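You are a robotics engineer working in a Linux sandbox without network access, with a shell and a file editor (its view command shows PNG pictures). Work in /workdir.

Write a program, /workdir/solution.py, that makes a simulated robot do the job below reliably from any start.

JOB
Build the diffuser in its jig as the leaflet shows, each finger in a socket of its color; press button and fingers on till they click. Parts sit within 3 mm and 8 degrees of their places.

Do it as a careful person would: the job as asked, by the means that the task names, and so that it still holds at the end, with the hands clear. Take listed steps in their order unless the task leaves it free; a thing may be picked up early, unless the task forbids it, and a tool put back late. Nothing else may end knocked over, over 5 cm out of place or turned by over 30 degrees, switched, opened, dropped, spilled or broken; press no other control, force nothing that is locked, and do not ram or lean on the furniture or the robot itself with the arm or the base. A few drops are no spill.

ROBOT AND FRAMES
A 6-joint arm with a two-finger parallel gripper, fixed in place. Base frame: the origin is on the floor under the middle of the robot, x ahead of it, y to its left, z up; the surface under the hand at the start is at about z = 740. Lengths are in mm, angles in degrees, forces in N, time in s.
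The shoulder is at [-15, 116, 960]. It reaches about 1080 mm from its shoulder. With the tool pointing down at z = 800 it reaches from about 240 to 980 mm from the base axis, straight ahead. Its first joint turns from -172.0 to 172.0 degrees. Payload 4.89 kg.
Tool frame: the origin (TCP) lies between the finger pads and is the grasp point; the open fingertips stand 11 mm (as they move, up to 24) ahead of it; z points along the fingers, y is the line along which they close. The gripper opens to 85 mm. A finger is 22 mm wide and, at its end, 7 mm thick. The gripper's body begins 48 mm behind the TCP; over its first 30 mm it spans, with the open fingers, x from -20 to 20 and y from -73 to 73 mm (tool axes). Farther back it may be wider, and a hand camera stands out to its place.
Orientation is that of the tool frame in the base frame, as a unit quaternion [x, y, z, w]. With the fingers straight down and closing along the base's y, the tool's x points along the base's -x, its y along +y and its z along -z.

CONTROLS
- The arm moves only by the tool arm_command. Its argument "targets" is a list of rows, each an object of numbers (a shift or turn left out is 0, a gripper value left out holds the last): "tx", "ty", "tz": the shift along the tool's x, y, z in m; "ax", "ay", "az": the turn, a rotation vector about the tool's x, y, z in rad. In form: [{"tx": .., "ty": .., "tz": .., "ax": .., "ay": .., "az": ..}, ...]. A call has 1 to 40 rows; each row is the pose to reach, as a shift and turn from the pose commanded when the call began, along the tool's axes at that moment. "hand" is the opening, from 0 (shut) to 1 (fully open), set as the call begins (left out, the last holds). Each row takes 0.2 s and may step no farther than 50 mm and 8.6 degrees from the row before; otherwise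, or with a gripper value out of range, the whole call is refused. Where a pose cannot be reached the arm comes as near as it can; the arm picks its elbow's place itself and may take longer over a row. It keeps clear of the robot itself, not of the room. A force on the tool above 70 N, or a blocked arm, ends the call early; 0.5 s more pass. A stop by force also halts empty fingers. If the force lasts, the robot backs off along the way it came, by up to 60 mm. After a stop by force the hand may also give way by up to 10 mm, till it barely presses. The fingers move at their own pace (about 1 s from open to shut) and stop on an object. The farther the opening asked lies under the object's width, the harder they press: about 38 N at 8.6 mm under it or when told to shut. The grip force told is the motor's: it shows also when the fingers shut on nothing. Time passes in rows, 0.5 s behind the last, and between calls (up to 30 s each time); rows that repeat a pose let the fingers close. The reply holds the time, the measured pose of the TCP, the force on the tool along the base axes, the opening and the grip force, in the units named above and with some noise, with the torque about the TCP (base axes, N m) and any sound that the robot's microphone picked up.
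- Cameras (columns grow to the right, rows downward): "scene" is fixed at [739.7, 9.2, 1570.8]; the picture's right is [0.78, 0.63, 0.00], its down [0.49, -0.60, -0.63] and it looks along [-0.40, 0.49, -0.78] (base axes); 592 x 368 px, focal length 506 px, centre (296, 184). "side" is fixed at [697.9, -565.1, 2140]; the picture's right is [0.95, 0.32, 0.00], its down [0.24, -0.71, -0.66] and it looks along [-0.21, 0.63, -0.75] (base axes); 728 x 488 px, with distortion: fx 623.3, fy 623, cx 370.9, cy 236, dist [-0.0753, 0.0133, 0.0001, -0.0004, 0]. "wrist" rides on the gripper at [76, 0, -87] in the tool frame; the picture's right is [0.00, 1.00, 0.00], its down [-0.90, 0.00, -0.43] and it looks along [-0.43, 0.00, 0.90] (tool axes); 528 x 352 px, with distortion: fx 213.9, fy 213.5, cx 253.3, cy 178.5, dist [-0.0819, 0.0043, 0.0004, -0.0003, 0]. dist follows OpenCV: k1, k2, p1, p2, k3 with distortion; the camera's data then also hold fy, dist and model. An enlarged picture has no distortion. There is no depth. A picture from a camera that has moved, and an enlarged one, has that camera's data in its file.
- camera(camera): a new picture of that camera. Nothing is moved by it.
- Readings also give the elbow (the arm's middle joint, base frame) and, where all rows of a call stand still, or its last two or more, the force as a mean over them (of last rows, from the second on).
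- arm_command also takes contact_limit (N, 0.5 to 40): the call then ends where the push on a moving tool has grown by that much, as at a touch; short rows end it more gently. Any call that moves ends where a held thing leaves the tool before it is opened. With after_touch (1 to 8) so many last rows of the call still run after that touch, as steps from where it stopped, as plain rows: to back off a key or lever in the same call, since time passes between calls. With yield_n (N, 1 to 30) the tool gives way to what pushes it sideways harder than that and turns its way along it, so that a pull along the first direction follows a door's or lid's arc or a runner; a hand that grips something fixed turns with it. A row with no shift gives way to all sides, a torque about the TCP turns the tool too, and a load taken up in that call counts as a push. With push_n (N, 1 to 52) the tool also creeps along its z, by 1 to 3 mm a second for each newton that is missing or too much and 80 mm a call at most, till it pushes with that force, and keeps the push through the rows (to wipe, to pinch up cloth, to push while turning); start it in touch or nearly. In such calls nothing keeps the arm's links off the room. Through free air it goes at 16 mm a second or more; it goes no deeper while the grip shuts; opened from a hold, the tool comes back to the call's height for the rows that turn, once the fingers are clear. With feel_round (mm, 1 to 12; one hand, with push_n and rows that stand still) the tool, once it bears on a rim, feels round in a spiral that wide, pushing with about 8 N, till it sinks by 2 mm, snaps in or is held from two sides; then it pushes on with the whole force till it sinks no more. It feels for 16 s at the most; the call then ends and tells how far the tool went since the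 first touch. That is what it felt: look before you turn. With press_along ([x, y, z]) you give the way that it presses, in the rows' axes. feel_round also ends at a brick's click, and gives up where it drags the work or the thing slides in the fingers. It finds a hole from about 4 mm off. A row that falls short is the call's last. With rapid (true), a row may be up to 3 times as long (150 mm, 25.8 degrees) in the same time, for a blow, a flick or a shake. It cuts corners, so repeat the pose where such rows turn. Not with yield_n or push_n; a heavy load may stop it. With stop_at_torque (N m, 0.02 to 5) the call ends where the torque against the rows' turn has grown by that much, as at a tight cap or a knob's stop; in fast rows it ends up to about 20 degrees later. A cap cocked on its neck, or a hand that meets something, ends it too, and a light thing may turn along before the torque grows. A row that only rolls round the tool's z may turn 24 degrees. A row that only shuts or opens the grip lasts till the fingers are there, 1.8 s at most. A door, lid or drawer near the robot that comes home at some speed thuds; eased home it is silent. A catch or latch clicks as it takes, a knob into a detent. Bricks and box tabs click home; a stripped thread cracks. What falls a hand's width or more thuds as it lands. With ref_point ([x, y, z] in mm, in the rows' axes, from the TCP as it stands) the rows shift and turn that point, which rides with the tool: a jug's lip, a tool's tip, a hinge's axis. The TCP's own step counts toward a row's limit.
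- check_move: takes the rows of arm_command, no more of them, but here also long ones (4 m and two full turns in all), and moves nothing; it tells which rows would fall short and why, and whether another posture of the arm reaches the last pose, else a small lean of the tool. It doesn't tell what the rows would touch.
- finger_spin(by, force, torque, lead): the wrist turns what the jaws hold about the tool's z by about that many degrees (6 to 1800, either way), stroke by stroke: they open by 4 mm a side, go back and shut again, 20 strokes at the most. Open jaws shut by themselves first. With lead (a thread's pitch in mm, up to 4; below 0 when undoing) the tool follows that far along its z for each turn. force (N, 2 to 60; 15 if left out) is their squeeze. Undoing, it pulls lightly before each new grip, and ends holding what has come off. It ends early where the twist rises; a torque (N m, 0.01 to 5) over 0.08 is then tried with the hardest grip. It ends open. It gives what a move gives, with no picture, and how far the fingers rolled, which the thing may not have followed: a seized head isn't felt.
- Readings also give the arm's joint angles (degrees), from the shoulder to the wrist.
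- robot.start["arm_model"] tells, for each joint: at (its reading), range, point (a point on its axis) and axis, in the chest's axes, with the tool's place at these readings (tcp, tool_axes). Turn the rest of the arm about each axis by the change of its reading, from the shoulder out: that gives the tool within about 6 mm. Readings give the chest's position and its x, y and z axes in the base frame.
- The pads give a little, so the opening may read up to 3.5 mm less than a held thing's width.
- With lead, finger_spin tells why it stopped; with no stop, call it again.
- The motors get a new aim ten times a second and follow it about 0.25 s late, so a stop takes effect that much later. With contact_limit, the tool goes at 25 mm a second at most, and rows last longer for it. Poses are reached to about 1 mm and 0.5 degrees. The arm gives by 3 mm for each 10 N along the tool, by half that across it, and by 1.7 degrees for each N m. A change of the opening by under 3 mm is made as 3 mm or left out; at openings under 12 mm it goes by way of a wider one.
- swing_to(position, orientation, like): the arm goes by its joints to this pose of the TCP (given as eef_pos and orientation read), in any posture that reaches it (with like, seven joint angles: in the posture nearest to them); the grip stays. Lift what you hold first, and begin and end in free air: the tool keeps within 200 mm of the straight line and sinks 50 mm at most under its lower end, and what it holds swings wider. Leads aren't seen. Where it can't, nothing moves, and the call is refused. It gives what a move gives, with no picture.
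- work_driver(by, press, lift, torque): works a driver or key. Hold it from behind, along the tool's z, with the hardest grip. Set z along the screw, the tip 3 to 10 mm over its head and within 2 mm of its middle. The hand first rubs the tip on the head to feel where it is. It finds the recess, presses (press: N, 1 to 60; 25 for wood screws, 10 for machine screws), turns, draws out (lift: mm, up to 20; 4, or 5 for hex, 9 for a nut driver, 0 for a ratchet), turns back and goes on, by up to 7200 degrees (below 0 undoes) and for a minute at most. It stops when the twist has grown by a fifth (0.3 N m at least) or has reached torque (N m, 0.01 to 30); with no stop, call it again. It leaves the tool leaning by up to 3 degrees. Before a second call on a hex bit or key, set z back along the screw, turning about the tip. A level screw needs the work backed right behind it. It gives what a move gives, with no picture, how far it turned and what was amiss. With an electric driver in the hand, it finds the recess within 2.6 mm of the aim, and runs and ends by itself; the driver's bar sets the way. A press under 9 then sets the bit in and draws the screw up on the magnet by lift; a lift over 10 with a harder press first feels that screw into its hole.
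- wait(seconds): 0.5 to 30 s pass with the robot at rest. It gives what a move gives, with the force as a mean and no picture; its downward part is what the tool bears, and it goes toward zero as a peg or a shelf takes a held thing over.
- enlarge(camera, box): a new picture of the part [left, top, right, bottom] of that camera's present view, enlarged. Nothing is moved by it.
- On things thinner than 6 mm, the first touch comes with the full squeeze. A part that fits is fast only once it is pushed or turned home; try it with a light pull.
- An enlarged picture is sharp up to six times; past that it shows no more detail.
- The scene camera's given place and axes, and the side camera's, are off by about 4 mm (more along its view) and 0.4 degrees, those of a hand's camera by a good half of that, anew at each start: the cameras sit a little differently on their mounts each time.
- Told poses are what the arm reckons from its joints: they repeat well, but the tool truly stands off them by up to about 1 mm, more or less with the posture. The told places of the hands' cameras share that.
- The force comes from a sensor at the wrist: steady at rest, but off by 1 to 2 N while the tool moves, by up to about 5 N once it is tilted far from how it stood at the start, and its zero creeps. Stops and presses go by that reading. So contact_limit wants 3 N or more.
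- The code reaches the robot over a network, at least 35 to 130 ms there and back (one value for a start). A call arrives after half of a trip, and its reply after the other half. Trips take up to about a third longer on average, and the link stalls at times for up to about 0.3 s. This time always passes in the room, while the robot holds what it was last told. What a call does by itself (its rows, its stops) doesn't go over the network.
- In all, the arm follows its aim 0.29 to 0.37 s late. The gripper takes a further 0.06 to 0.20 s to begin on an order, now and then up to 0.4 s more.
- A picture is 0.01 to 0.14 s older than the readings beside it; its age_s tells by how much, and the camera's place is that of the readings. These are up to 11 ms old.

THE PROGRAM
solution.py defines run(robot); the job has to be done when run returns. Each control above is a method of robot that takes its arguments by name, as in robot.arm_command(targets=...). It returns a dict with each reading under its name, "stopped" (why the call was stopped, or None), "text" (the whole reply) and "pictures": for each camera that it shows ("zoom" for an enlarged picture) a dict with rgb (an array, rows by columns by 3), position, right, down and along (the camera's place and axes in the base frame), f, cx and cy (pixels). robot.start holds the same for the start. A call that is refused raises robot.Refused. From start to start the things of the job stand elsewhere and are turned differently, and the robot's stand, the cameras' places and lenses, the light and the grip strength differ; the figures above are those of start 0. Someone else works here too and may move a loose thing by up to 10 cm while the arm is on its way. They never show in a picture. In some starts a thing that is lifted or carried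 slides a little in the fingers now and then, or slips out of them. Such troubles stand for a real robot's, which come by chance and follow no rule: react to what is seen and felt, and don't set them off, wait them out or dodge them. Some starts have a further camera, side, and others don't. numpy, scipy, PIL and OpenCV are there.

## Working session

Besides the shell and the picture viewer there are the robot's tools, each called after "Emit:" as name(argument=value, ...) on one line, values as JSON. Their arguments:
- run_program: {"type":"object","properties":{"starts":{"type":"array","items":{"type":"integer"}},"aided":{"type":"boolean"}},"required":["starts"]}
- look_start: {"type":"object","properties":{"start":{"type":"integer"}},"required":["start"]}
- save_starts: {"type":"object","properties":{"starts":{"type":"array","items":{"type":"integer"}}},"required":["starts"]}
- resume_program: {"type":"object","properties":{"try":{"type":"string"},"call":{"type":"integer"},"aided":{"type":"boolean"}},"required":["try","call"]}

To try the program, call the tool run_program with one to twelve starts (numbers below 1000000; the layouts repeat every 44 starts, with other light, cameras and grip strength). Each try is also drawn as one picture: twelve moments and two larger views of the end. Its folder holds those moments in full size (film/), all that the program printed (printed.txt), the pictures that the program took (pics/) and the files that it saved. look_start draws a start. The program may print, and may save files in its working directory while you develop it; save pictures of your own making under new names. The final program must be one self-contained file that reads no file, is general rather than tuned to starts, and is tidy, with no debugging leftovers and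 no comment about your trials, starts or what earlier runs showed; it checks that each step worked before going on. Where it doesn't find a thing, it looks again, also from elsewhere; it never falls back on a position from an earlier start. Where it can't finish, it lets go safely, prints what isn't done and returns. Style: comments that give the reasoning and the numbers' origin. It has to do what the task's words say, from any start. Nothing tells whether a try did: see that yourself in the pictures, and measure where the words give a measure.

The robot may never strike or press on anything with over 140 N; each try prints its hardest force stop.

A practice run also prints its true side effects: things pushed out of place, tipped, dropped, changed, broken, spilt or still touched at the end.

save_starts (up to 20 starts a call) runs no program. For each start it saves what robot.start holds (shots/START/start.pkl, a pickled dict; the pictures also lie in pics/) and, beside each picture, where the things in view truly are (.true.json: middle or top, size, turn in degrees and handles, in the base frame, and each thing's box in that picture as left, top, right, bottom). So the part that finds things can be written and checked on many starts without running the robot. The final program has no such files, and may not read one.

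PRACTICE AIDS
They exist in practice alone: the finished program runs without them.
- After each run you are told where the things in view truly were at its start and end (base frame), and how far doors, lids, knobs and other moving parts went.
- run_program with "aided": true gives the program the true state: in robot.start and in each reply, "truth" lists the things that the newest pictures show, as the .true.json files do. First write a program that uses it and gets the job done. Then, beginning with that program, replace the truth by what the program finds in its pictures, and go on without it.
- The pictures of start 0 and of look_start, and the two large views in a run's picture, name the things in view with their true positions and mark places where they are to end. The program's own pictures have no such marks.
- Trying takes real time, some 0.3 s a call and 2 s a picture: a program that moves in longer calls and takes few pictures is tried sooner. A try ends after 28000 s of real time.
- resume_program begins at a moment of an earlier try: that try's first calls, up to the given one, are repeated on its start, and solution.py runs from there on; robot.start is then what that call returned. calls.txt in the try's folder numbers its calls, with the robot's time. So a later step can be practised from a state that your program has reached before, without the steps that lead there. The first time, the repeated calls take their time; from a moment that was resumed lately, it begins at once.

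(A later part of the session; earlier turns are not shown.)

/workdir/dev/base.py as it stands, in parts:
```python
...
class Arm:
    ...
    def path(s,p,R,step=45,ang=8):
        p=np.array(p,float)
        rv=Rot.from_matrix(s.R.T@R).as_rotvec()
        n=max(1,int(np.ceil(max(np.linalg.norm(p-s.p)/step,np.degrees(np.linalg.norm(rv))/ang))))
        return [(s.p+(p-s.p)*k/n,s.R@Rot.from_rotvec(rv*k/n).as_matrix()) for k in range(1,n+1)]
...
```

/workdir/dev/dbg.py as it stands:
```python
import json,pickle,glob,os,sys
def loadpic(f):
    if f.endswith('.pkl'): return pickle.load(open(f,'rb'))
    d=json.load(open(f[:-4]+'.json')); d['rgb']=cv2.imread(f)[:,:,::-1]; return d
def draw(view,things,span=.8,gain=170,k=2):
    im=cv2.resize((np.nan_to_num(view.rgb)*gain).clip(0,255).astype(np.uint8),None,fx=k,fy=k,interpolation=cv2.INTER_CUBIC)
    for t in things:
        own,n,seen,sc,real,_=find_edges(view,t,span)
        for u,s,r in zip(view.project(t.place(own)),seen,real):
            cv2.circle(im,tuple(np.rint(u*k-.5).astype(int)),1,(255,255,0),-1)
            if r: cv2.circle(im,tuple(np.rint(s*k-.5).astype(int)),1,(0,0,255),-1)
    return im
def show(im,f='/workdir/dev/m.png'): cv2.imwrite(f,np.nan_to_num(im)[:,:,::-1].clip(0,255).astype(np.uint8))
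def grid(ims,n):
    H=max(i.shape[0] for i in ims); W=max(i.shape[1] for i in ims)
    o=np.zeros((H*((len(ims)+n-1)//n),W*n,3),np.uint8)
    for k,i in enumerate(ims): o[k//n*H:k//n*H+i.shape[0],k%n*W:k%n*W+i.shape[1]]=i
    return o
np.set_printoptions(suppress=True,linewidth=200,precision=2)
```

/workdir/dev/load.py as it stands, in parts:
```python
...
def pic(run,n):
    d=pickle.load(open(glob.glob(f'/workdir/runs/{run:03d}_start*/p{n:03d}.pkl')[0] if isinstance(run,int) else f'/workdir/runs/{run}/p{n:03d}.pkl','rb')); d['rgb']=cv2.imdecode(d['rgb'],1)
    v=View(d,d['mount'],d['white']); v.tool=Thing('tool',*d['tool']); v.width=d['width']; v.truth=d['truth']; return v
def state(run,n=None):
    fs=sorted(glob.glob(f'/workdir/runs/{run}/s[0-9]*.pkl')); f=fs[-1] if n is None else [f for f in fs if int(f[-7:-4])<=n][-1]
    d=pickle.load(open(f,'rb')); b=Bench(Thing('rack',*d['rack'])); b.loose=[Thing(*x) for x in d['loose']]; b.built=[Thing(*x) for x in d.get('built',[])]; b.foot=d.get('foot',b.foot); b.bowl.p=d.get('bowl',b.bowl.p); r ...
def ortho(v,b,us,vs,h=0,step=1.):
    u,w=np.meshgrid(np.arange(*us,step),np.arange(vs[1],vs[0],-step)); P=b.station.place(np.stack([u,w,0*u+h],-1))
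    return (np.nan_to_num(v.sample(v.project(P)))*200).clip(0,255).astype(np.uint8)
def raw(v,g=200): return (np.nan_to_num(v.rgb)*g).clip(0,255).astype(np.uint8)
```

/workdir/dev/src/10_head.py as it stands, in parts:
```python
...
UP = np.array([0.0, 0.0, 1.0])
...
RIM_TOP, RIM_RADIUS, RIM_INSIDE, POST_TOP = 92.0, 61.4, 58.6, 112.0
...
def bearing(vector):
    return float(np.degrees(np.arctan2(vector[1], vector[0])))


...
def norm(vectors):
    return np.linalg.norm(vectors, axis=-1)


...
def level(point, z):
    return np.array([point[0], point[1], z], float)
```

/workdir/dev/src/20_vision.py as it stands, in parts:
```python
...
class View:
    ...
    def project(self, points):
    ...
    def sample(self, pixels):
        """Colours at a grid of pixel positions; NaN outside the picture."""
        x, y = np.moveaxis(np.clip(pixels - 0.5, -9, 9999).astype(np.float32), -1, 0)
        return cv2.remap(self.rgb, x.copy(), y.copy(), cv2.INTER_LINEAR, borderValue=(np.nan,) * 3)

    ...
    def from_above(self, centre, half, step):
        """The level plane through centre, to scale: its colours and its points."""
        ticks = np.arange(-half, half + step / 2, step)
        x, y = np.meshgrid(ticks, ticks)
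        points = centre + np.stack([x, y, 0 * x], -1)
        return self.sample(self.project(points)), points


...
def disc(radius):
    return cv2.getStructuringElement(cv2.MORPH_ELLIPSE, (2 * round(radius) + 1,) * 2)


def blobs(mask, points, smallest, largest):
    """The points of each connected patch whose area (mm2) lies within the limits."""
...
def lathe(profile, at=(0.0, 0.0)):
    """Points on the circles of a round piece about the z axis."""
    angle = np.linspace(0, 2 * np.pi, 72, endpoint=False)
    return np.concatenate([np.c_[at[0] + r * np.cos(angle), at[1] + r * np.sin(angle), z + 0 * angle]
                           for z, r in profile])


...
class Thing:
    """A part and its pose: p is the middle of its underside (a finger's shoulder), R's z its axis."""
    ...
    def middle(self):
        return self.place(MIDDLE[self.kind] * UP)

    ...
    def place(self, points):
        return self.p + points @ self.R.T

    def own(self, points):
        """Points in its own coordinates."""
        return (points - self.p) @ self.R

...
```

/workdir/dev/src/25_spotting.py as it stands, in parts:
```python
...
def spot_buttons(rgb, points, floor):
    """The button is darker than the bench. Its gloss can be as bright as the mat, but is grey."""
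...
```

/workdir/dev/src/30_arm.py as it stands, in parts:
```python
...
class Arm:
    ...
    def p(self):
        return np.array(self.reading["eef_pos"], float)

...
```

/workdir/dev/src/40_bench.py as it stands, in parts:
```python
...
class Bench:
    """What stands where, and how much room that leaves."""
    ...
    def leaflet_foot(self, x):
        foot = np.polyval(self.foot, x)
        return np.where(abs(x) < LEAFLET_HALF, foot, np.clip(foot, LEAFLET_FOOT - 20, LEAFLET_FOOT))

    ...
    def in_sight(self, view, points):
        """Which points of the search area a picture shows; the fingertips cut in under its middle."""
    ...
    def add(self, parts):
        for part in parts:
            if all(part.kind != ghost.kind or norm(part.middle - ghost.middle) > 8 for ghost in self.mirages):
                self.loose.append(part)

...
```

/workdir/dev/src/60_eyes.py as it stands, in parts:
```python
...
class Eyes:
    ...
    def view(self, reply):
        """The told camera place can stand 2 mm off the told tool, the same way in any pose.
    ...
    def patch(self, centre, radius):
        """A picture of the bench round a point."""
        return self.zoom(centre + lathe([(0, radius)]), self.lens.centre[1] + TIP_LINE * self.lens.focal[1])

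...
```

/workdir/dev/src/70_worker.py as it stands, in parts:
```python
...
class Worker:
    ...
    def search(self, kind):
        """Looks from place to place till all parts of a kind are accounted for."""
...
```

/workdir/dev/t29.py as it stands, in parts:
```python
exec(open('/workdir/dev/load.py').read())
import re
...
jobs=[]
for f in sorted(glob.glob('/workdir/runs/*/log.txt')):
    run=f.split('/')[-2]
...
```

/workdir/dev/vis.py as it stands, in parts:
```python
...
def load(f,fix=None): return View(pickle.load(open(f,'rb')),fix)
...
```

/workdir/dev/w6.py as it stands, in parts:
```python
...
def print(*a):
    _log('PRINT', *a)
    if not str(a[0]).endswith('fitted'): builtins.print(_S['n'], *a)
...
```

```bash
cd /workdir/dev; ./lg 040_start42 102 160 230 | grep -v "ax\[.* -\?0\. *\] x.*tilt" | grep -v "^.*track <\(bowl\|plate\)" | cut -c1-200 | sed 's/loose.*\(.\{70\}\)$/loose ..\1/' | head -40; cat > t28.py <<'E'
exec(open('/workdir/dev/load.py').read())
def ns(run): return sorted(int(f[-7:-4]) for f in glob.glob(f'/workdir/runs/{run}/p[0-9][0-9][0-9].pkl'))
ims=[]
for run,n0,k in (('040_start42',103,6),('040_start5',179,1),('040_start17',84,1),('040_start3',130,4)):
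    for n in [n for n in ns(run) if n>=n0][:k]:
        im=raw(pic(run,n),220).copy(); cv2.putText(im,f'{run[4:]} {n}',(4,16),0,0.5,(255,255,0),1); ims.append(im)
show(grid(ims,3))
E
python3 t28.py
```

```text
[102 155.0] PRINT trying again: the centre button slipped out of the hand
[102 155.0] fit_on_post button
[102 155.0] search button
[102 155.0] survey [319.41 463.62 739.74]
[104 157.8] loose .., -249), ('pink', 62, -132), ('pink', -35, -172), ('teal', 186, -175)]
[104 157.8] survey [244.21 413.03 739.74]
[106 160.5] loose .., -132), ('pink', -35, -172), ('pink', 96, -250), ('teal', 186, -176)]
[106 160.5] survey [378.41 547.53 739.74]
[108 163.6] loose ..1, -133), ('pink', -35, -173), ('teal', 187, -176), ('teal', 216, 20)]
[108 163.6] survey [244.04 568.6 739.74]
[110 166.5] loose ..216, 20), ('pink', 96, -250), ('pink', 62, -133), ('pink', -35, -173)]
[110 166.5] survey [428.09 384.95 739.74]
[112 169.9] loose .., -249), ('pink', 62, -132), ('pink', -35, -173), ('teal', 186, -176)]
[112 169.9] survey [456.19 554.69 739.74]
[114 172.8] loose ..-35, -173), ('teal', 187, -176), ('teal', 215, 21), ('teal', 165, 61)]
[114 172.8] survey [385.4 625.32 739.74]
[116 175.5] loose .. 62, -133), ('pink', -35, -173), ('teal', 216, 20), ('teal', 168, 54)]
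[116 175.5] survey [456.11 625.4 826.74]
[118 178.1] loose .. 62, -133), ('pink', -35, -173), ('teal', 216, 20), ('teal', 168, 54)]
[118 178.1] track <button [455.84 623.36 841.24] ax[ 0. -0. 1.] x-135 m0.23> d [1.6 1.1 0. ] dax [0. 0.] true-own [-107.8 -130.4 -100.9] tilt 180 yaw 84.0
[118 178.1] survey [293.39 703. 739.74]
[120 180.7] loose .. 216, 20), ('teal', 168, 54), ('pink', 60, -134), ('pink', -36, -169)]
[120 180.7] survey [526.82 625.47 739.74]
[122 184.6] loose .., -133), ('pink', -34, -174), ('teal', 164, 61), ('button', 17, -173)]
[124 187.8] loose ..164, 61), ('pink', 96, -249), ('pink', 62, -132), ('pink', -35, -173)]
[124 187.8] search button
[124 187.8] survey [537.34 706.8 739.74]
[126 193.9] loose ..164, 61), ('pink', 96, -249), ('pink', 62, -132), ('pink', -35, -173)]
[126 193.9] survey [597.61 554.84 739.74]
[128 197.7] loose .. 62, -132), ('pink', -35, -173), ('teal', 215, 20), ('teal', 165, 60)]
[128 197.7] survey [428.09 384.95 739.74]
[130 200.8] loose .., -250), ('pink', 62, -132), ('pink', -36, -172), ('teal', 186, -176)]
[130 200.8] survey [244.04 568.6 739.74]
[132 204.3] loose ..6, -176), ('pink', 96, -249), ('pink', 62, -133), ('pink', -35, -172)]
[132 204.3] survey [399.4 752.61 739.74]
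[134 207.6] loose ..6, -176), ('pink', 96, -249), ('pink', 62, -133), ('pink', -35, -172)]
[134 207.6] survey [244.21 413.03 739.74]
[136 211.3] loose .., -133), ('pink', -35, -172), ('pink', 95, -249), ('teal', 185, -176)]
[136 211.3] survey [378.41 547.53 739.74]
[138 214.4] loose ..1, -133), ('pink', -35, -173), ('teal', 187, -176), ('teal', 216, 20)]
```

View /workdir/dev/m.png

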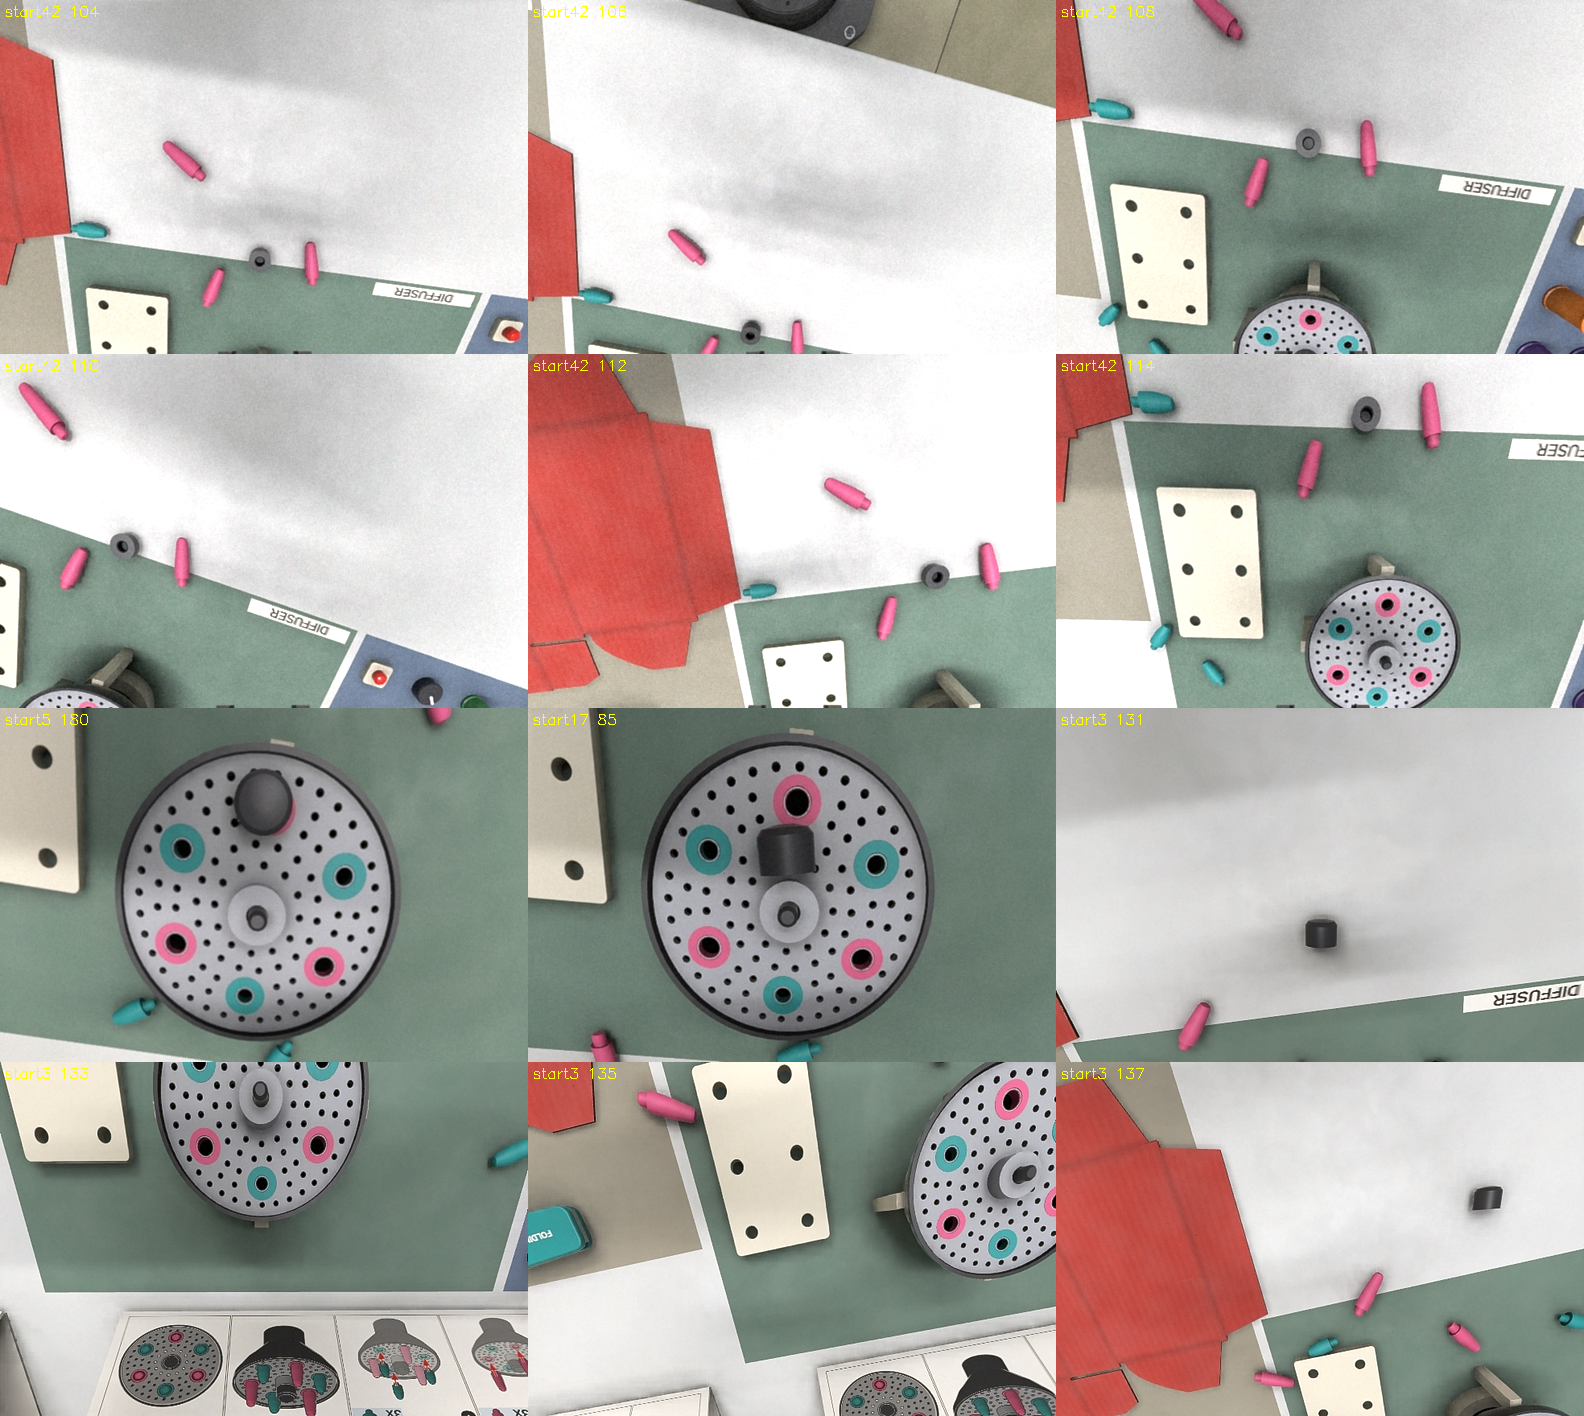

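```bash
cd /workdir/dev; cat > t30.py <<'E'
# builds a cache of top views with the true button place
exec(open('/workdir/dev/load.py').read())
import re
from multiprocessing import Pool
def job(f):
    run,n=f.split('/')[-2],int(re.findall(r's(\d+).pkl',f)[0])
    d=pickle.load(open(f,'rb'))
    if len(d['built'])>2 or not os.path.exists(f'/workdir/runs/{run}/p{n:03d}.pkl'): return
    v=pic(run,n)
    if not v.truth: return
    b=Bench(Thing('rack',*d['rack'])); b.built=[Thing(*x) for x in d['built']]; b.foot=d.get('foot',b.foot); b.bowl.p=d.get('bowl',b.bowl.p)
    t=[x for x in v.truth if x['name']=='center button']
    if d['args']:
        centre,radius=d['args']; rgb,pts=v.from_above(level(centre,b.table+7),1.3*radius,1.0); rgb[~b.in_sight(v,pts)]=np.nan; floor=b.table
        vis=bool(t) and t[0]['centre'][2]<775 and b.in_sight(v,np.array(t[0]['centre'])+lathe([(-8,11),(8,11)])).all() and (abs(t[0]['centre']-centre)[:2]<1.3*radius-15).all()
    elif len(b.built)==2:
        face=b.built[1].place(8*UP); rgb,pts=v.from_above(face+7*UP,RIM_RADIUS,1.0); rgb[norm((pts-face)[...,:2])>RIM_RADIUS-2]=np.nan; floor=face[2]
        vis=bool(t) and 830<t[0]['centre'][2]<845
    else: return
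    return run,n,rgb.astype(np.float16),pts[0,0],floor,t and t[0],vis,b.station
fs=[f for f in sorted(glob.glob('/workdir/runs/*/s[0-9]*.pkl')) if int(f.split('/')[-2][:3])>=14]
fs=[f for f in fs if not(f.split('/')[-2] in('040_start42','040_start5','040_start17') and int(re.findall(r's(\d+).pkl',f)[0])>230)]
R=[r for r in Pool(2).map(job,fs,20) if r]
R=[r[:7]+((r[7].p,r[7].R),) for r in R]
pickle.dump(R,open('/tmp/tops.pkl','wb')); print(len(R),sum(bool(r[6]) for r in R))
E
time python3 t30.py; ls -la /tmp/tops.pkl
cat > t31.py <<'E'
exec(open('/workdir/dev/load.py').read())
from multiprocessing import Pool
R=pickle.load(open('/tmp/tops.pkl','rb'))
if len(sys.argv)>1: exec(open(sys.argv[1]).read())
def job(k):
    run,n,rgb,p0,floor,t,vis,st=R[k]; rgb=rgb.astype(np.float32); N=len(rgb); x,y=np.meshgrid(np.arange(N),np.arange(N)); pts=p0+np.stack([x,y,0*x],-1)
    t0=time.time(); F=spot_buttons(rgb,pts,floor); t0=time.time()-t0; st=Thing('s',*st)
    F=[f for f in F if floor<800 or norm(st.own(f.p)[:2])>16]
    hit=[norm((f.p-t['centre'])[:2]) for f in F if t and norm((f.p-t['centre'])[:2])<14]
    fp=[st.own(f.p)[:2].round() for f in F if not(t and norm((f.p-t['centre'])[:2])<14)]
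    return k,vis,hit,fp,t0
O=Pool(2).map(job,range(len(R)),10)
miss=[k for k,vis,hit,fp,_ in O if vis and not hit]
print('visible',sum(bool(o[1]) for o in O),'missed',len(miss),'double',sum(len(o[2])>1 for o in O),'fp',sum(len(o[3]) for o in O),'err',np.percentile([o[2][0] for o in O if o[1] and o[2]],[50,90,100]),'t',np.mean([o[4] for o in O]))
print([(R[k][0],R[k][1],R[k][5]['tilt']) for k in miss][:14])
print([(R[k][0],R[k][1],*f) for k,_,_,fp,_ in O for f in fp][:14])
def crop(k,c):
    rgb=np.pad(R[k][2].astype(np.float32),((40,40),(40,40),(0,0))); i,j=np.rint((c-R[k][3])[:2]).astype(int)
    return cv2.resize((np.nan_to_num(rgb[j:j+80,i:i+80])*200).clip(0,255).astype(np.uint8),None,fx=2,fy=2)
ims=[crop(k,np.array(R[k][5]['centre'])) for k in miss[:24]]
ims+=[np.zeros((160,160,3),np.uint8)]*(-len(ims)%8)
ims+=[crop(k,Thing('s',*R[k][7]).place(np.r_[f,0])) for k,_,_,fp,_ in O for f in fp][:24]
if ims: show(grid(ims,8))
E
time python3 t31.py
```

```text
-rw-r--r-- 1 agent agent 1404209589 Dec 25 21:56 /tmp/tops.pklbash:  9724 Killed                     python3 t30.py

real	2m19.844s
user	2m20.155s
sys	0m37.730s
Traceback (most recent call last):
  File "/workdir/dev/t31.py", line 3, in <module>
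    R=pickle.load(open('/tmp/tops.pkl','rb'))
EOFError: Ran out of input

real	0m1.247s
user	0m0.637s
sys	0m0.607s
```

```bash
cd /workdir/dev; rm /tmp/tops.pkl; python3 - <<'E'
t=open('t30.py').read()
t=t.replace("return run,n,rgb.astype(np.float16),pts[0,0],floor,t and t[0],vis,b.station","if not vis and int(run[:3])<39 and n%4: return\n    im=np.where(np.isfinite(rgb),(np.nan_to_num(rgb)*170).clip(1,255),0).astype(np.uint8)\n    return run,n,cv2.imencode('.png',im)[1],pts[0,0].copy(),floor,t and t[0],vis,b.station")
open('t30.py','w').write(t)
t=open('t31.py').read()
t=t.replace("def job(k):","def img(k):\n    im=cv2.imdecode(R[k][2],1).astype(np.float32)/170; im[im==0]=np.nan; return im\ndef job(k):").replace("rgb=rgb.astype(np.float32)","rgb=img(k)").replace("R[k][2].astype(np.float32)","img(k)")
open('t31.py','w').write(t)
E
time python3 t30.py; ls -la /tmp/tops.pkl; time python3 t31.py
```

```text
1217 553
-rw-r--r-- 1 agent agent 142865849 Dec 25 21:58 /tmp/tops.pkl
visible 553 missed 68 double 0 fp 38 err [0.84 1.43 3.77] t 0.12184190769712751
[('017_start48', 32, 0), ('019_start61', 69, 0), ('039_start17', 45, 90), ('039_start17', 53, 90), ('039_start17', 86, 90), ('040_start17', 85, 90), ('040_start17', 87, 90), ('040_start17', 153, 90), ('040_start17', 187, 90), ('040_start17', 221, 90), ('040_start3', 116, 180), ('040_start3', 131, 90), ('040_start3', 139, 90), ('040_start3', 147, 90)]
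[('014_start6', 24, np.float64(-211.0), np.float64(41.0)), ('015_start44', 24, np.float64(-211.0), np.float64(15.0)), ('015_start52', 24, np.float64(-212.0), np.float64(82.0)), ('016_start52', 28, np.float64(-211.0), np.float64(84.0)), ('017_start48', 28, np.float64(-202.0), np.float64(55.0)), ('017_start50', 68, np.float64(-210.0), np.float64(40.0)), ('017_start51', 1092, np.float64(-197.0), np.float64(16.0)), ('017_start51', 1092, np.float64(-141.0), np.float64(98.0)), ('017_start51', 1144, np.float64(-198.0), np.float64(17.0)), ('017_start51', 124, np.float64(-201.0), np.float64(24.0)), ('017_start51', 1240, np.float64(-198.0), np.float64(16.0)), ('017_start51', 1264, np.float64(-197.0), np.float64(17.0)), ('017_start51', 152, np.float64(-197.0), np.float64(16.0)), ('017_start51', 176, np.float64(-199.0), np.float64(21.0))]
real	1m17.945s
user	2m24.533s
sys	0m8.028s

real	1m21.304s
user	2m36.389s
sys	0m4.264s
```

```bash
cd /workdir/dev; sed -i 's/\*f) for k,_,_,fp/*map(int,f)) for k,_,_,fp/' t31.py; cat > new.py <<'E'
def spot_buttons(rgb, points, floor):
    """A grey patch with paler or more coloured ground all round it. Its gloss can be as bright as the mat."""
    smooth = cv2.GaussianBlur(rgb, (0, 0), 1.0)
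    pale, coloured = smooth[..., 1], np.ptp(smooth, axis=-1) / (smooth.mean(-1) + 0.1)      # about 0.13 on the mat
    # The patch is 12 mm across at least, in any pose; seen aslant it reaches up to 18 mm from its middle.
    palest, most_coloured = (cv2.dilate(np.nan_to_num(layer, nan=9), disc(6)) for layer in (pale, coloured))
    rows, columns = np.nonzero((palest < 0.7) & (most_coloured < 0.11))
    ring = np.rint(lathe([(0, 18)])[::4, :2]).astype(int) + 18
    ground = [np.pad(layer, 18, constant_values=np.nan)[rows + ring[:, :1], columns + ring[:, 1:]]
              for layer in (pale, coloured)]
    differs = (ground[0] > 1.25 * palest[rows, columns]) | (ground[1] > most_coloured[rows, columns] + 0.05)
    mask = np.zeros(pale.shape, bool)
    mask[rows, columns] = differs.sum(0) >= 0.8 * np.maximum(np.isfinite(ground[0]).sum(0), 10)
    return [Thing("button", level(patch.mean(0), floor), np.eye(3)) for patch in blobs(mask, points, 12, 300)]
E
time python3 t31.py new.py
```

```text
visible 553 missed 53 double 0 fp 13 err [1.1  2.64 5.52] t 0.061386255328539654
[('017_start51', 1012, 0), ('017_start51', 102, 0), ('017_start51', 1086, 0), ('017_start51', 1100, 0), ('017_start51', 1104, 0), ('017_start51', 1118, 0), ('017_start51', 1122, 0), ('017_start51', 1218, 0), ('017_start51', 1220, 0), ('017_start51', 1224, 0), ('017_start51', 1272, 0), ('017_start51', 1276, 0), ('017_start51', 1309, 0), ('017_start51', 132, 0)]
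[('026_start25', 20, -158, 143), ('026_start25', 28, 65, 151), ('026_start25', 28, 52, 150), ('026_start25', 28, -53, 146), ('026_start25', 28, -159, 146), ('026_start25', 61, 54, 151), ('026_start25', 61, -52, 146), ('029_start69', 20, 59, 150), ('029_start69', 20, 48, 148), ('029_start69', 20, -159, 143), ('029_start69', 28, 53, 150), ('029_start69', 28, -52, 147), ('029_start69', 28, -159, 147)]
real	0m44.350s
user	1m22.934s
sys	0m4.083s
```

View /workdir/dev/m.png

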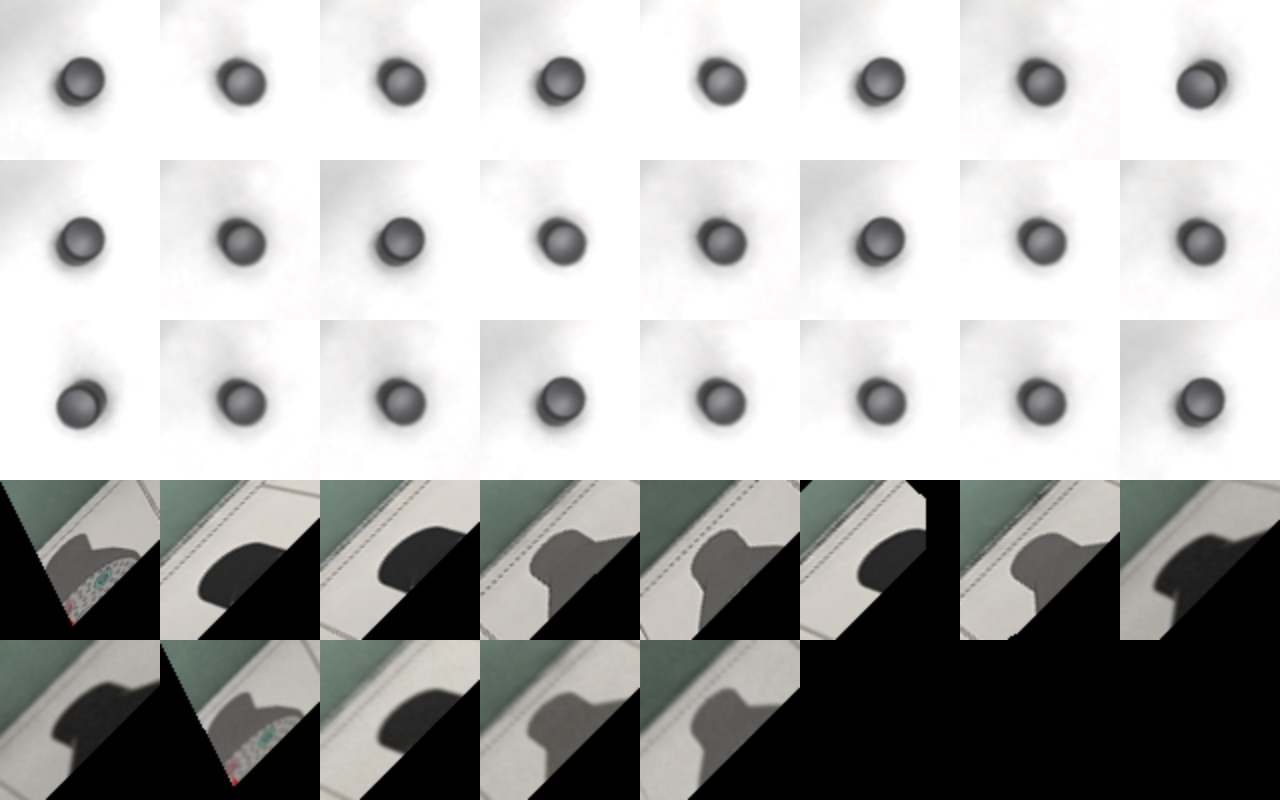

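```bash
cd /workdir/dev; grep -h " foot " ../runs/*/log.txt | awk '{print $NF}' | sed 's/np.float64(//; s/)//g' | sort -n | tr '\n' ' '; grep -H " foot " ../runs/*start{25,69}/log.txt; sed -i 's/palest < 0.7)/palest < 1.0)/' new.py; python3 t31.py new.py; cp m.png m1.png; cat > t28.py <<'E'
exec(open('/workdir/dev/load.py').read())
ims=[]
for run in ('029_start69',):
    b=state(run,30)
    for n in (18,20,28):
        try: v=pic(run,n)
        except Exception: continue
        im=ortho(v,b,(-260,260),(40,260)).copy()
        xs=np.arange(-260,260); ys=b.leaflet_foot(xs.astype(float))
        for x,y in zip(xs[::4],ys[::4]): cv2.circle(im,(int(x+260),int(260-y)),1,(255,0,0),-1)
        ims.append(im)
show(grid(ims,3)); a=cv2.imread('m.png'); b=cv2.imread('m1.png'); cv2.imwrite('m.png',grid([a,b],1)[:,:])
E
python3 t28.py
```

```text
135.0 136.0 137.0 137.0 137.0 149.0 149.0 149.0 149.0 149.0 149.0 149.0 149.0 149.0 149.0 149.0 149.0 149.0 149.0 149.0 149.0 149.0 163.0 163.0 164.0 166.0 167.0 167.0 169.0 170.0 171.0 175.0 179.0 181.0 182.0 182.0 182.0 183.0 184.0 184.0 188.0 188.0 188.0 188.0 189.0 190.0 190.0 202.0 202.0 ../runs/026_start25/log.txt:[ 18   28.4] foot (0.0, 149.0)
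../runs/029_start69/log.txt:[ 18   29.1] foot (0.0, 149.0)
visible 553 missed 0 double 0 fp 31 err [1.06 2.54 5.52] t 0.06352808971138596
[]
[('016_start52', 24, -74, -136), ('017_start53', 107, 79, 149), ('018_start56', 32, -141, -151), ('018_start59', 40, -146, 69), ('019_start88', 32, -47, -145), ('019_start96', 24, -73, -136), ('023_start95', 20, -158, 67), ('024_start95', 20, -159, 67), ('026_start25', 20, -75, -109), ('026_start25', 20, -158, 143), ('026_start25', 24, -74, -112), ('026_start25', 28, 65, 151), ('026_start25', 28, 52, 150), ('026_start25', 28, -53, 146)]
```

View /workdir/dev/m.png

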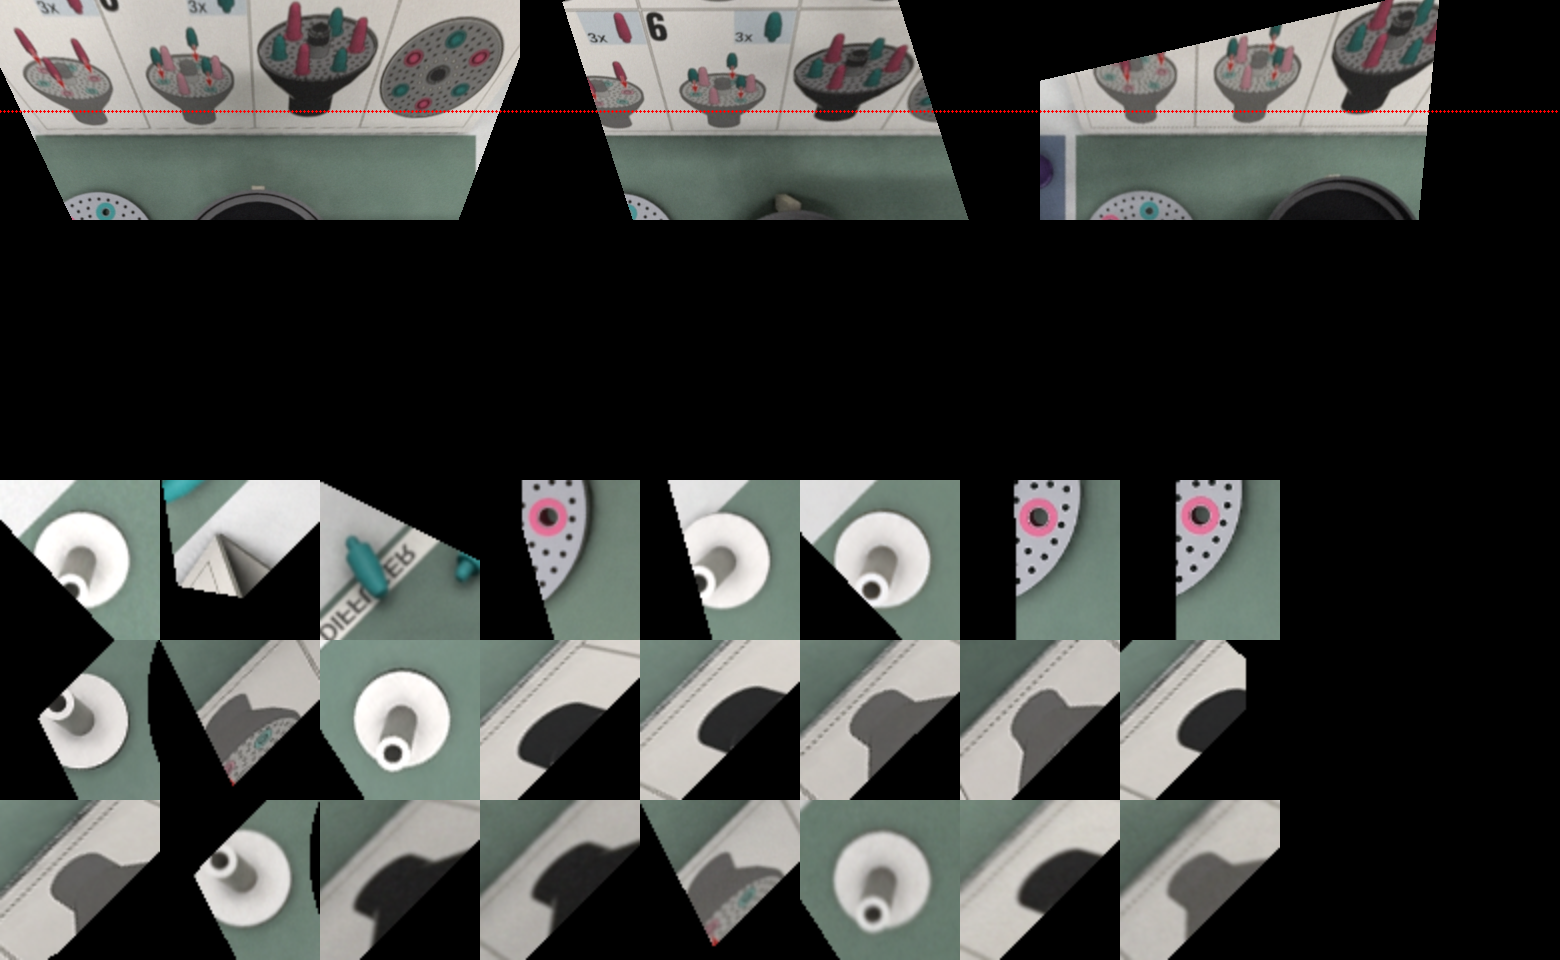

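```bash
cd /workdir/dev; grep -H " foot " ../runs/*/log.txt | grep "149.0)" | sed 's/..\/runs\///; s/\/log.txt:/ /'; cat > t28.py <<'E'
exec(open('/workdir/dev/load.py').read())
import re
ims=[]; seen=set()
for f in sorted(glob.glob('/workdir/runs/*/log.txt'))[::-1]:
    run=f.split('/')[-2]; lay=int(run.split('start')[1])%44
    m=re.search(r'\[ *(\d+) .*\] foot (.*)',open(f).read())
    if not m or lay in seen or '149.0)' not in m[2]: continue
    seen.add(lay); n=int(m[1]); b=state(run,40); v=pic(run,n)
    im=ortho(v,b,(-260,260),(80,260)).copy()
    xs=np.arange(-260,260); ys=b.leaflet_foot(xs.astype(float))
    for x,y in zip(xs[::8],ys[::8]): cv2.circle(im,(int(x+260),int(260-y)),1,(255,0,0),-1)
    cv2.putText(im,run,(4,170),0,0.5,(255,255,0),1); ims.append(im)
show(grid(ims,3))
E
python3 t28.py
```

```text
016_start45 [ 18   27.1] foot (0.0, 149.0)
016_start46 [ 18   26.2] foot (0.0, 149.0)
017_start48 [ 18   27.7] foot (0.0, 149.0)
017_start53 [ 18   28.4] foot (0.0, 149.0)
018_start55 [ 18   27.1] foot (0.0, 149.0)
018_start56 [ 18   28.0] foot (0.0, 149.0)
018_start59 [ 18   26.9] foot (0.0, 149.0)
019_start58 [ 18   27.9] foot (0.0, 149.0)
019_start96 [ 18   26.9] foot (0.0, 149.0)
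023_start92 [ 18   27.1] foot (0.0, 149.0)
023_start97 [ 18   27.4] foot (0.0, 149.0)
023_start99 [ 18   29.6] foot (0.0, 149.0)
024_start100 [ 18   28.9] foot (0.0, 149.0)
024_start99 [ 18   30.0] foot (0.0, 149.0)
026_start25 [ 18   28.4] foot (0.0, 149.0)
029_start69 [ 18   29.1] foot (0.0, 149.0)
040_start38 [ 18   27.8] foot (0.0, 149.0)
```

View /workdir/dev/m.png

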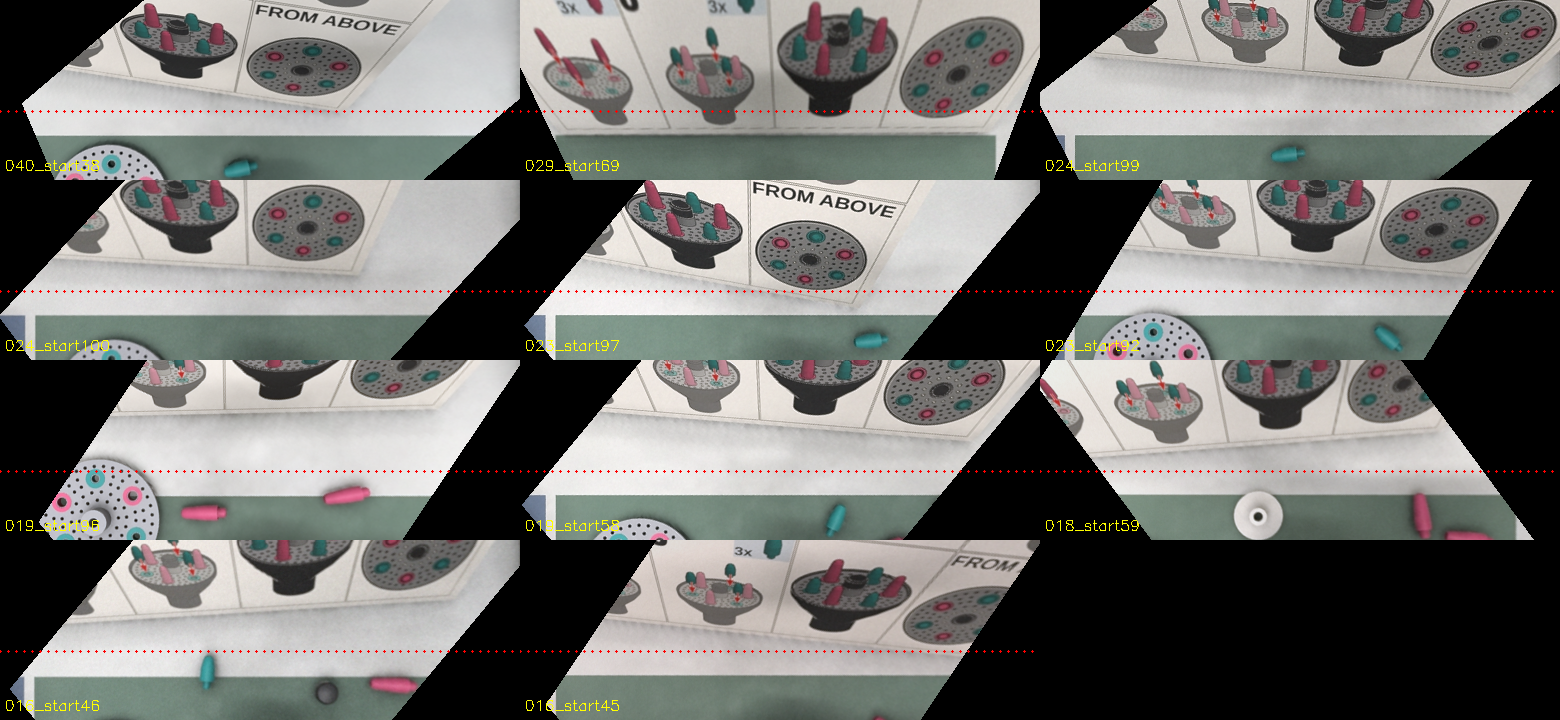

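```bash
cd /workdir/dev; cat > new2.py <<'E'
def find_leaflet(self, view):
    """Its foot is the straight line behind the jig where bench or mat give way to cream card."""
    x, y = np.meshgrid(np.arange(-150.0, 151, 3), np.arange(105.0, 250))
    feet = []
    for slope in np.arange(-0.3, 0.31, 0.01):
        rgb = view.sample(view.project(self.station.place(np.stack([x, y + slope * x, 0 * x], -1))))
        warmth = ndimage.correlate1d((rgb[..., 0] - rgb[..., 2]) / (rgb.sum(-1) + 0.1), np.ones(5) / 5, axis=0)
        # The card is about 0.015 warmer; a part that lies there must not count for more.
        steps = np.nan_to_num(np.clip(warmth[6:] - warmth[:-6], -0.015, 0.015)).mean(1)
        feet.append((steps.max(), slope, y[steps.argmax() + 3, 0]))
    step, slope, offset = max(feet)
    self.step = step
    self.foot = (slope, offset)
Bench.find_leaflet=find_leaflet
E
cat > t28.py <<'E'
exec(open('/workdir/dev/load.py').read()); exec(open('new2.py').read())
import re
ims=[]; seen=set()
for f in sorted(glob.glob('/workdir/runs/*/log.txt'))[::-1]:
    run=f.split('/')[-2]; lay=int(run.split('start')[1])
    m=re.search(r'\[ *(\d+) .*\] foot (.*)',open(f).read())
    if not m or lay in seen: continue
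    seen.add(lay); n=int(m[1]); b=state(run,40); v=pic(run,n); old=b.foot; b.find_leaflet(v)
    t=[x for x in v.truth if x['name']=='diffuser leaflet']; s=''
    if t:
        c=b.station.own(np.array(t[0]['centre'])); sl=np.tan(np.radians(t[0]['yaw']-bearing(b.station.R[:,0])))
        s=f"true slope {sl:.2f} cx {c[0]:.0f} dist {(c[1]-np.polyval(b.foot,c[0]))/np.hypot(1,sl):.0f}"
    print(run,np.round(old,2),np.round(b.foot,2),round(b.step,4),s)
    im=ortho(v,b,(-260,260),(100,240)).copy()
    xs=np.arange(-260,260); ys=np.polyval(b.foot,xs)
    for x,y in zip(xs[::8],ys[::8]): cv2.circle(im,(int(x+260),int(240-y)),1,(255,0,0),-1)
    cv2.putText(im,run,(4,130),0,0.5,(255,255,0),1); ims.append(im)
show(grid(ims[:24],3))
E
python3 t28.py
```

```text
040_start8 [  0.02 202.  ] [ -0.01 123.  ] 0.0123 true slope 0.01 cx -37 dist 181
040_start5 [  0.1 190. ] [  0. 125.] 0.0142 true slope 0.09 cx -119 dist 154
040_start42 [  0.17 163.  ] [ -0.01 125.  ] 0.015 true slope 0.18 cx -63 dist 127
040_start38 [  0. 149.] [  0.01 124.  ] 0.015 true slope -0.16 cx -112 dist 152
040_start3 [  0. 137.] [  0. 124.] 0.015 true slope -0.00 cx -69 dist 114
040_start17 [  0.07 189.  ] [  0. 124.] 0.0139 true slope 0.07 cx 26 dist 166
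035_start29 [  0. 181.] [  0. 124.] 0.0132 true slope -0.00 cx -106 dist 159
031_start35 [  0.04 175.  ] [  0. 125.] 0.014 true slope 0.05 cx -61 dist 147
029_start69 [  0. 149.] [  0.01 124.  ] 0.015 true slope 0.00 cx -7 dist 99
029_start150 [ -0.03 179.  ] [  0. 124.] 0.0147 true slope -0.03 cx 18 dist 155
029_start142 [  0.01 171.  ] [  0. 127.] 0.0147 true slope 0.01 cx -2 dist 144
029_start135 [  0.01 136.  ] [  0. 124.] 0.015 true slope 0.00 cx -70 dist 113
026_start25 [  0. 149.] [  0.02 125.  ] 0.015 true slope -0.00 cx -5 dist 97
024_start99 [  0. 149.] [  0. 125.] 0.015 true slope -0.09 cx 12 dist 156
024_start98 [  0.01 169.  ] [  0. 126.] 0.0144 true slope 0.02 cx -3 dist 144
024_start95 [ -0.03 167.  ] [ -0.03 171.  ] 0.0117 true slope -0.04 cx 19 dist 96
024_start102 [ -0.08 188.  ] [  0. 124.] 0.0147 true slope -0.09 cx -11 dist 166
024_start101 [  0.21 183.  ] [  0. 124.] 0.015 true slope 0.21 cx -106 dist 135
024_start100 [  0. 149.] [  0. 124.] 0.015 true slope -0.05 cx -107 dist 149
023_start97 [  0. 149.] [  0.01 124.  ] 0.015 true slope -0.18 cx -112 dist 139
023_start94 [  0.07 182.  ] [  0. 124.] 0.0135 true slope 0.07 cx -18 dist 158
023_start93 [  0.09 190.  ] [ -0.02 125.  ] 0.0144 true slope 0.09 cx -120 dist 151
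023_start92 [  0. 149.] [ -0.01 125.  ] 0.0143 true slope -0.08 cx -33 dist 149
019_start96 [  0. 149.] [ -0.01 122.  ] 0.012 true slope 0.02 cx -38 dist 181
019_start91 [  0. 137.] [  0.01 124.  ] 0.015 true slope 0.00 cx -69 dist 115
019_start90 [  0.06 184.  ] [  0.06 190.  ] 0.0133 true slope 0.07 cx -23 dist 95
019_start88 [  0.09 184.  ] [  0.01 124.  ] 0.0142 true slope 0.08 cx -13 dist 160
019_start61 [  0.07 188.  ] [  0. 124.] 0.0142 true slope 0.07 cx 25 dist 166
019_start58 [  0. 149.] [  0. 125.] 0.015 true slope -0.09 cx -11 dist 165
018_start60 [ -0.13 164.  ] [  0. 123.] 0.0139 true slope -0.14 cx -87 dist 153
018_start59 [  0. 149.] [  0. 124.] 0.0104 true slope 0.07 cx -77 dist 144
018_start56 [  0. 149.] [  0.01 125.  ] 0.015 true slope -0.05 cx -108 dist 149
018_start55 [  0. 149.] [  0.01 124.  ] 0.015 true slope -0.09 cx 11 dist 157
018_start54 [  0.01 170.  ] [  0. 124.] 0.0142 true slope 0.02 cx -3 dist 146
017_start53 [  0. 149.] [ -0.01 125.  ] 0.015 true slope -0.18 cx -112 dist 135
017_start51 [ -0.03 166.  ] [ -0.03 170.  ] 0.0117 true slope -0.03 cx 17 dist 96
017_start50 [  0.07 182.  ] [  0.07 188.  ] 0.0138 true slope 0.07 cx -19 dist 94
017_start48 [  0. 149.] [  0. 123.] 0.0142 true slope -0.09 cx -32 dist 152
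016_start52 [  0.02 202.  ] [  0.02 208.  ] 0.0123 true slope 0.02 cx -37 dist 96
016_start47 [  0.01 135.  ] [  0. 123.] 0.015 true slope 0.00 cx -70 dist 115
016_start46 [  0. 149.] [  0.06 189.  ] 0.0119 true slope 0.07 cx -25 dist 96
016_start45 [  0. 149.] [  0. 124.] 0.0149 true slope -0.10 cx -2 dist 135
```

```bash
cd /workdir/dev; cat > t32.py <<'E'
exec(open('/workdir/dev/load.py').read()); exec(open('new2.py').read())
import re
seen=set(); out=[]
for f in sorted(glob.glob('/workdir/runs/*/log.txt'))[::-1]:
    run=f.split('/')[-2]; lay=int(run.split('start')[1])
    m=re.search(r'\[ *(\d+) .*\] foot (.*)',open(f).read())
    if not m or lay in seen: continue
    seen.add(lay); n=int(m[1]); b=state(run,40); v=pic(run,n); b.foot=(0,149); b.find_leaflet(v)
    t=[x for x in v.truth if x['name']=='diffuser leaflet']
    c=b.station.own(np.array(t[0]['centre'])); sl=np.tan(np.radians(t[0]['yaw']-bearing(b.station.R[:,0]))); off=c[1]-sl*c[0]-96*np.hypot(1,sl)
    x=np.arange(max(-150,c[0]-170),min(150,c[0]+170),2.); W=[]
    for ys in (np.arange(105,118.)[:,None]+0*x, np.arange(-12,-3.)[:,None]+off+sl*x, np.arange(1,8.)[:,None]+off+sl*x):
        rgb=v.sample(v.project(b.station.place(np.stack([x+0*ys,ys,0*ys],-1)))); W.append(np.nanmedian((rgb[...,0]-rgb[...,2])/(rgb.sum(-1)+.1)))
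    out.append((*W,b.step,*(np.polyval(b.foot,[-120,120])-np.polyval((sl,off),[-120,120])),lay))
out=np.array(out); np.set_printoptions(precision=4)
print(np.percentile(out[:,:6],[0,5,50,95,100],axis=0)); print(out[abs(out[:,4:6]).max(1)>4])
E
sed -i 's|warmth = ndimage.correlate1d((rgb\[..., 0\] - rgb\[..., 2\]) / (rgb.sum(-1) + 0.1), np.ones(5) / 5, axis=0)|warmth = np.clip(ndimage.correlate1d((rgb[..., 0] - rgb[..., 2]) / (rgb.sum(-1) + 0.1), np.ones(5) / 5, axis=0), 0, 0.025)|; s|np.clip(warmth\[6:\] - warmth\[:-6\], -0.015, 0.015)|warmth[6:] - warmth[:-6]|' new2.py; python3 t32.py
```

```text
[[ -0.0271  -0.0226   0.0144   0.0084 -15.5504 -16.03  ]
 [ -0.024    0.0003   0.015    0.0092  -2.1456  -2.4363]
 [ -0.0199   0.0044   0.017    0.0114   0.1551   0.0058]
 [ -0.0119   0.0101   0.0206   0.0148   1.6239   2.3222]
 [ -0.0105   0.012    0.0269   0.0179   1.9369   4.6572]]
[[ -0.0158   0.0096   0.0161   0.0096 -15.2928 -14.6212   3.    ]
 [ -0.0251   0.003    0.0146   0.01     1.0583   4.6572  93.    ]
 [ -0.015    0.0101   0.0186   0.0091 -15.5504 -16.03    47.    ]]
```

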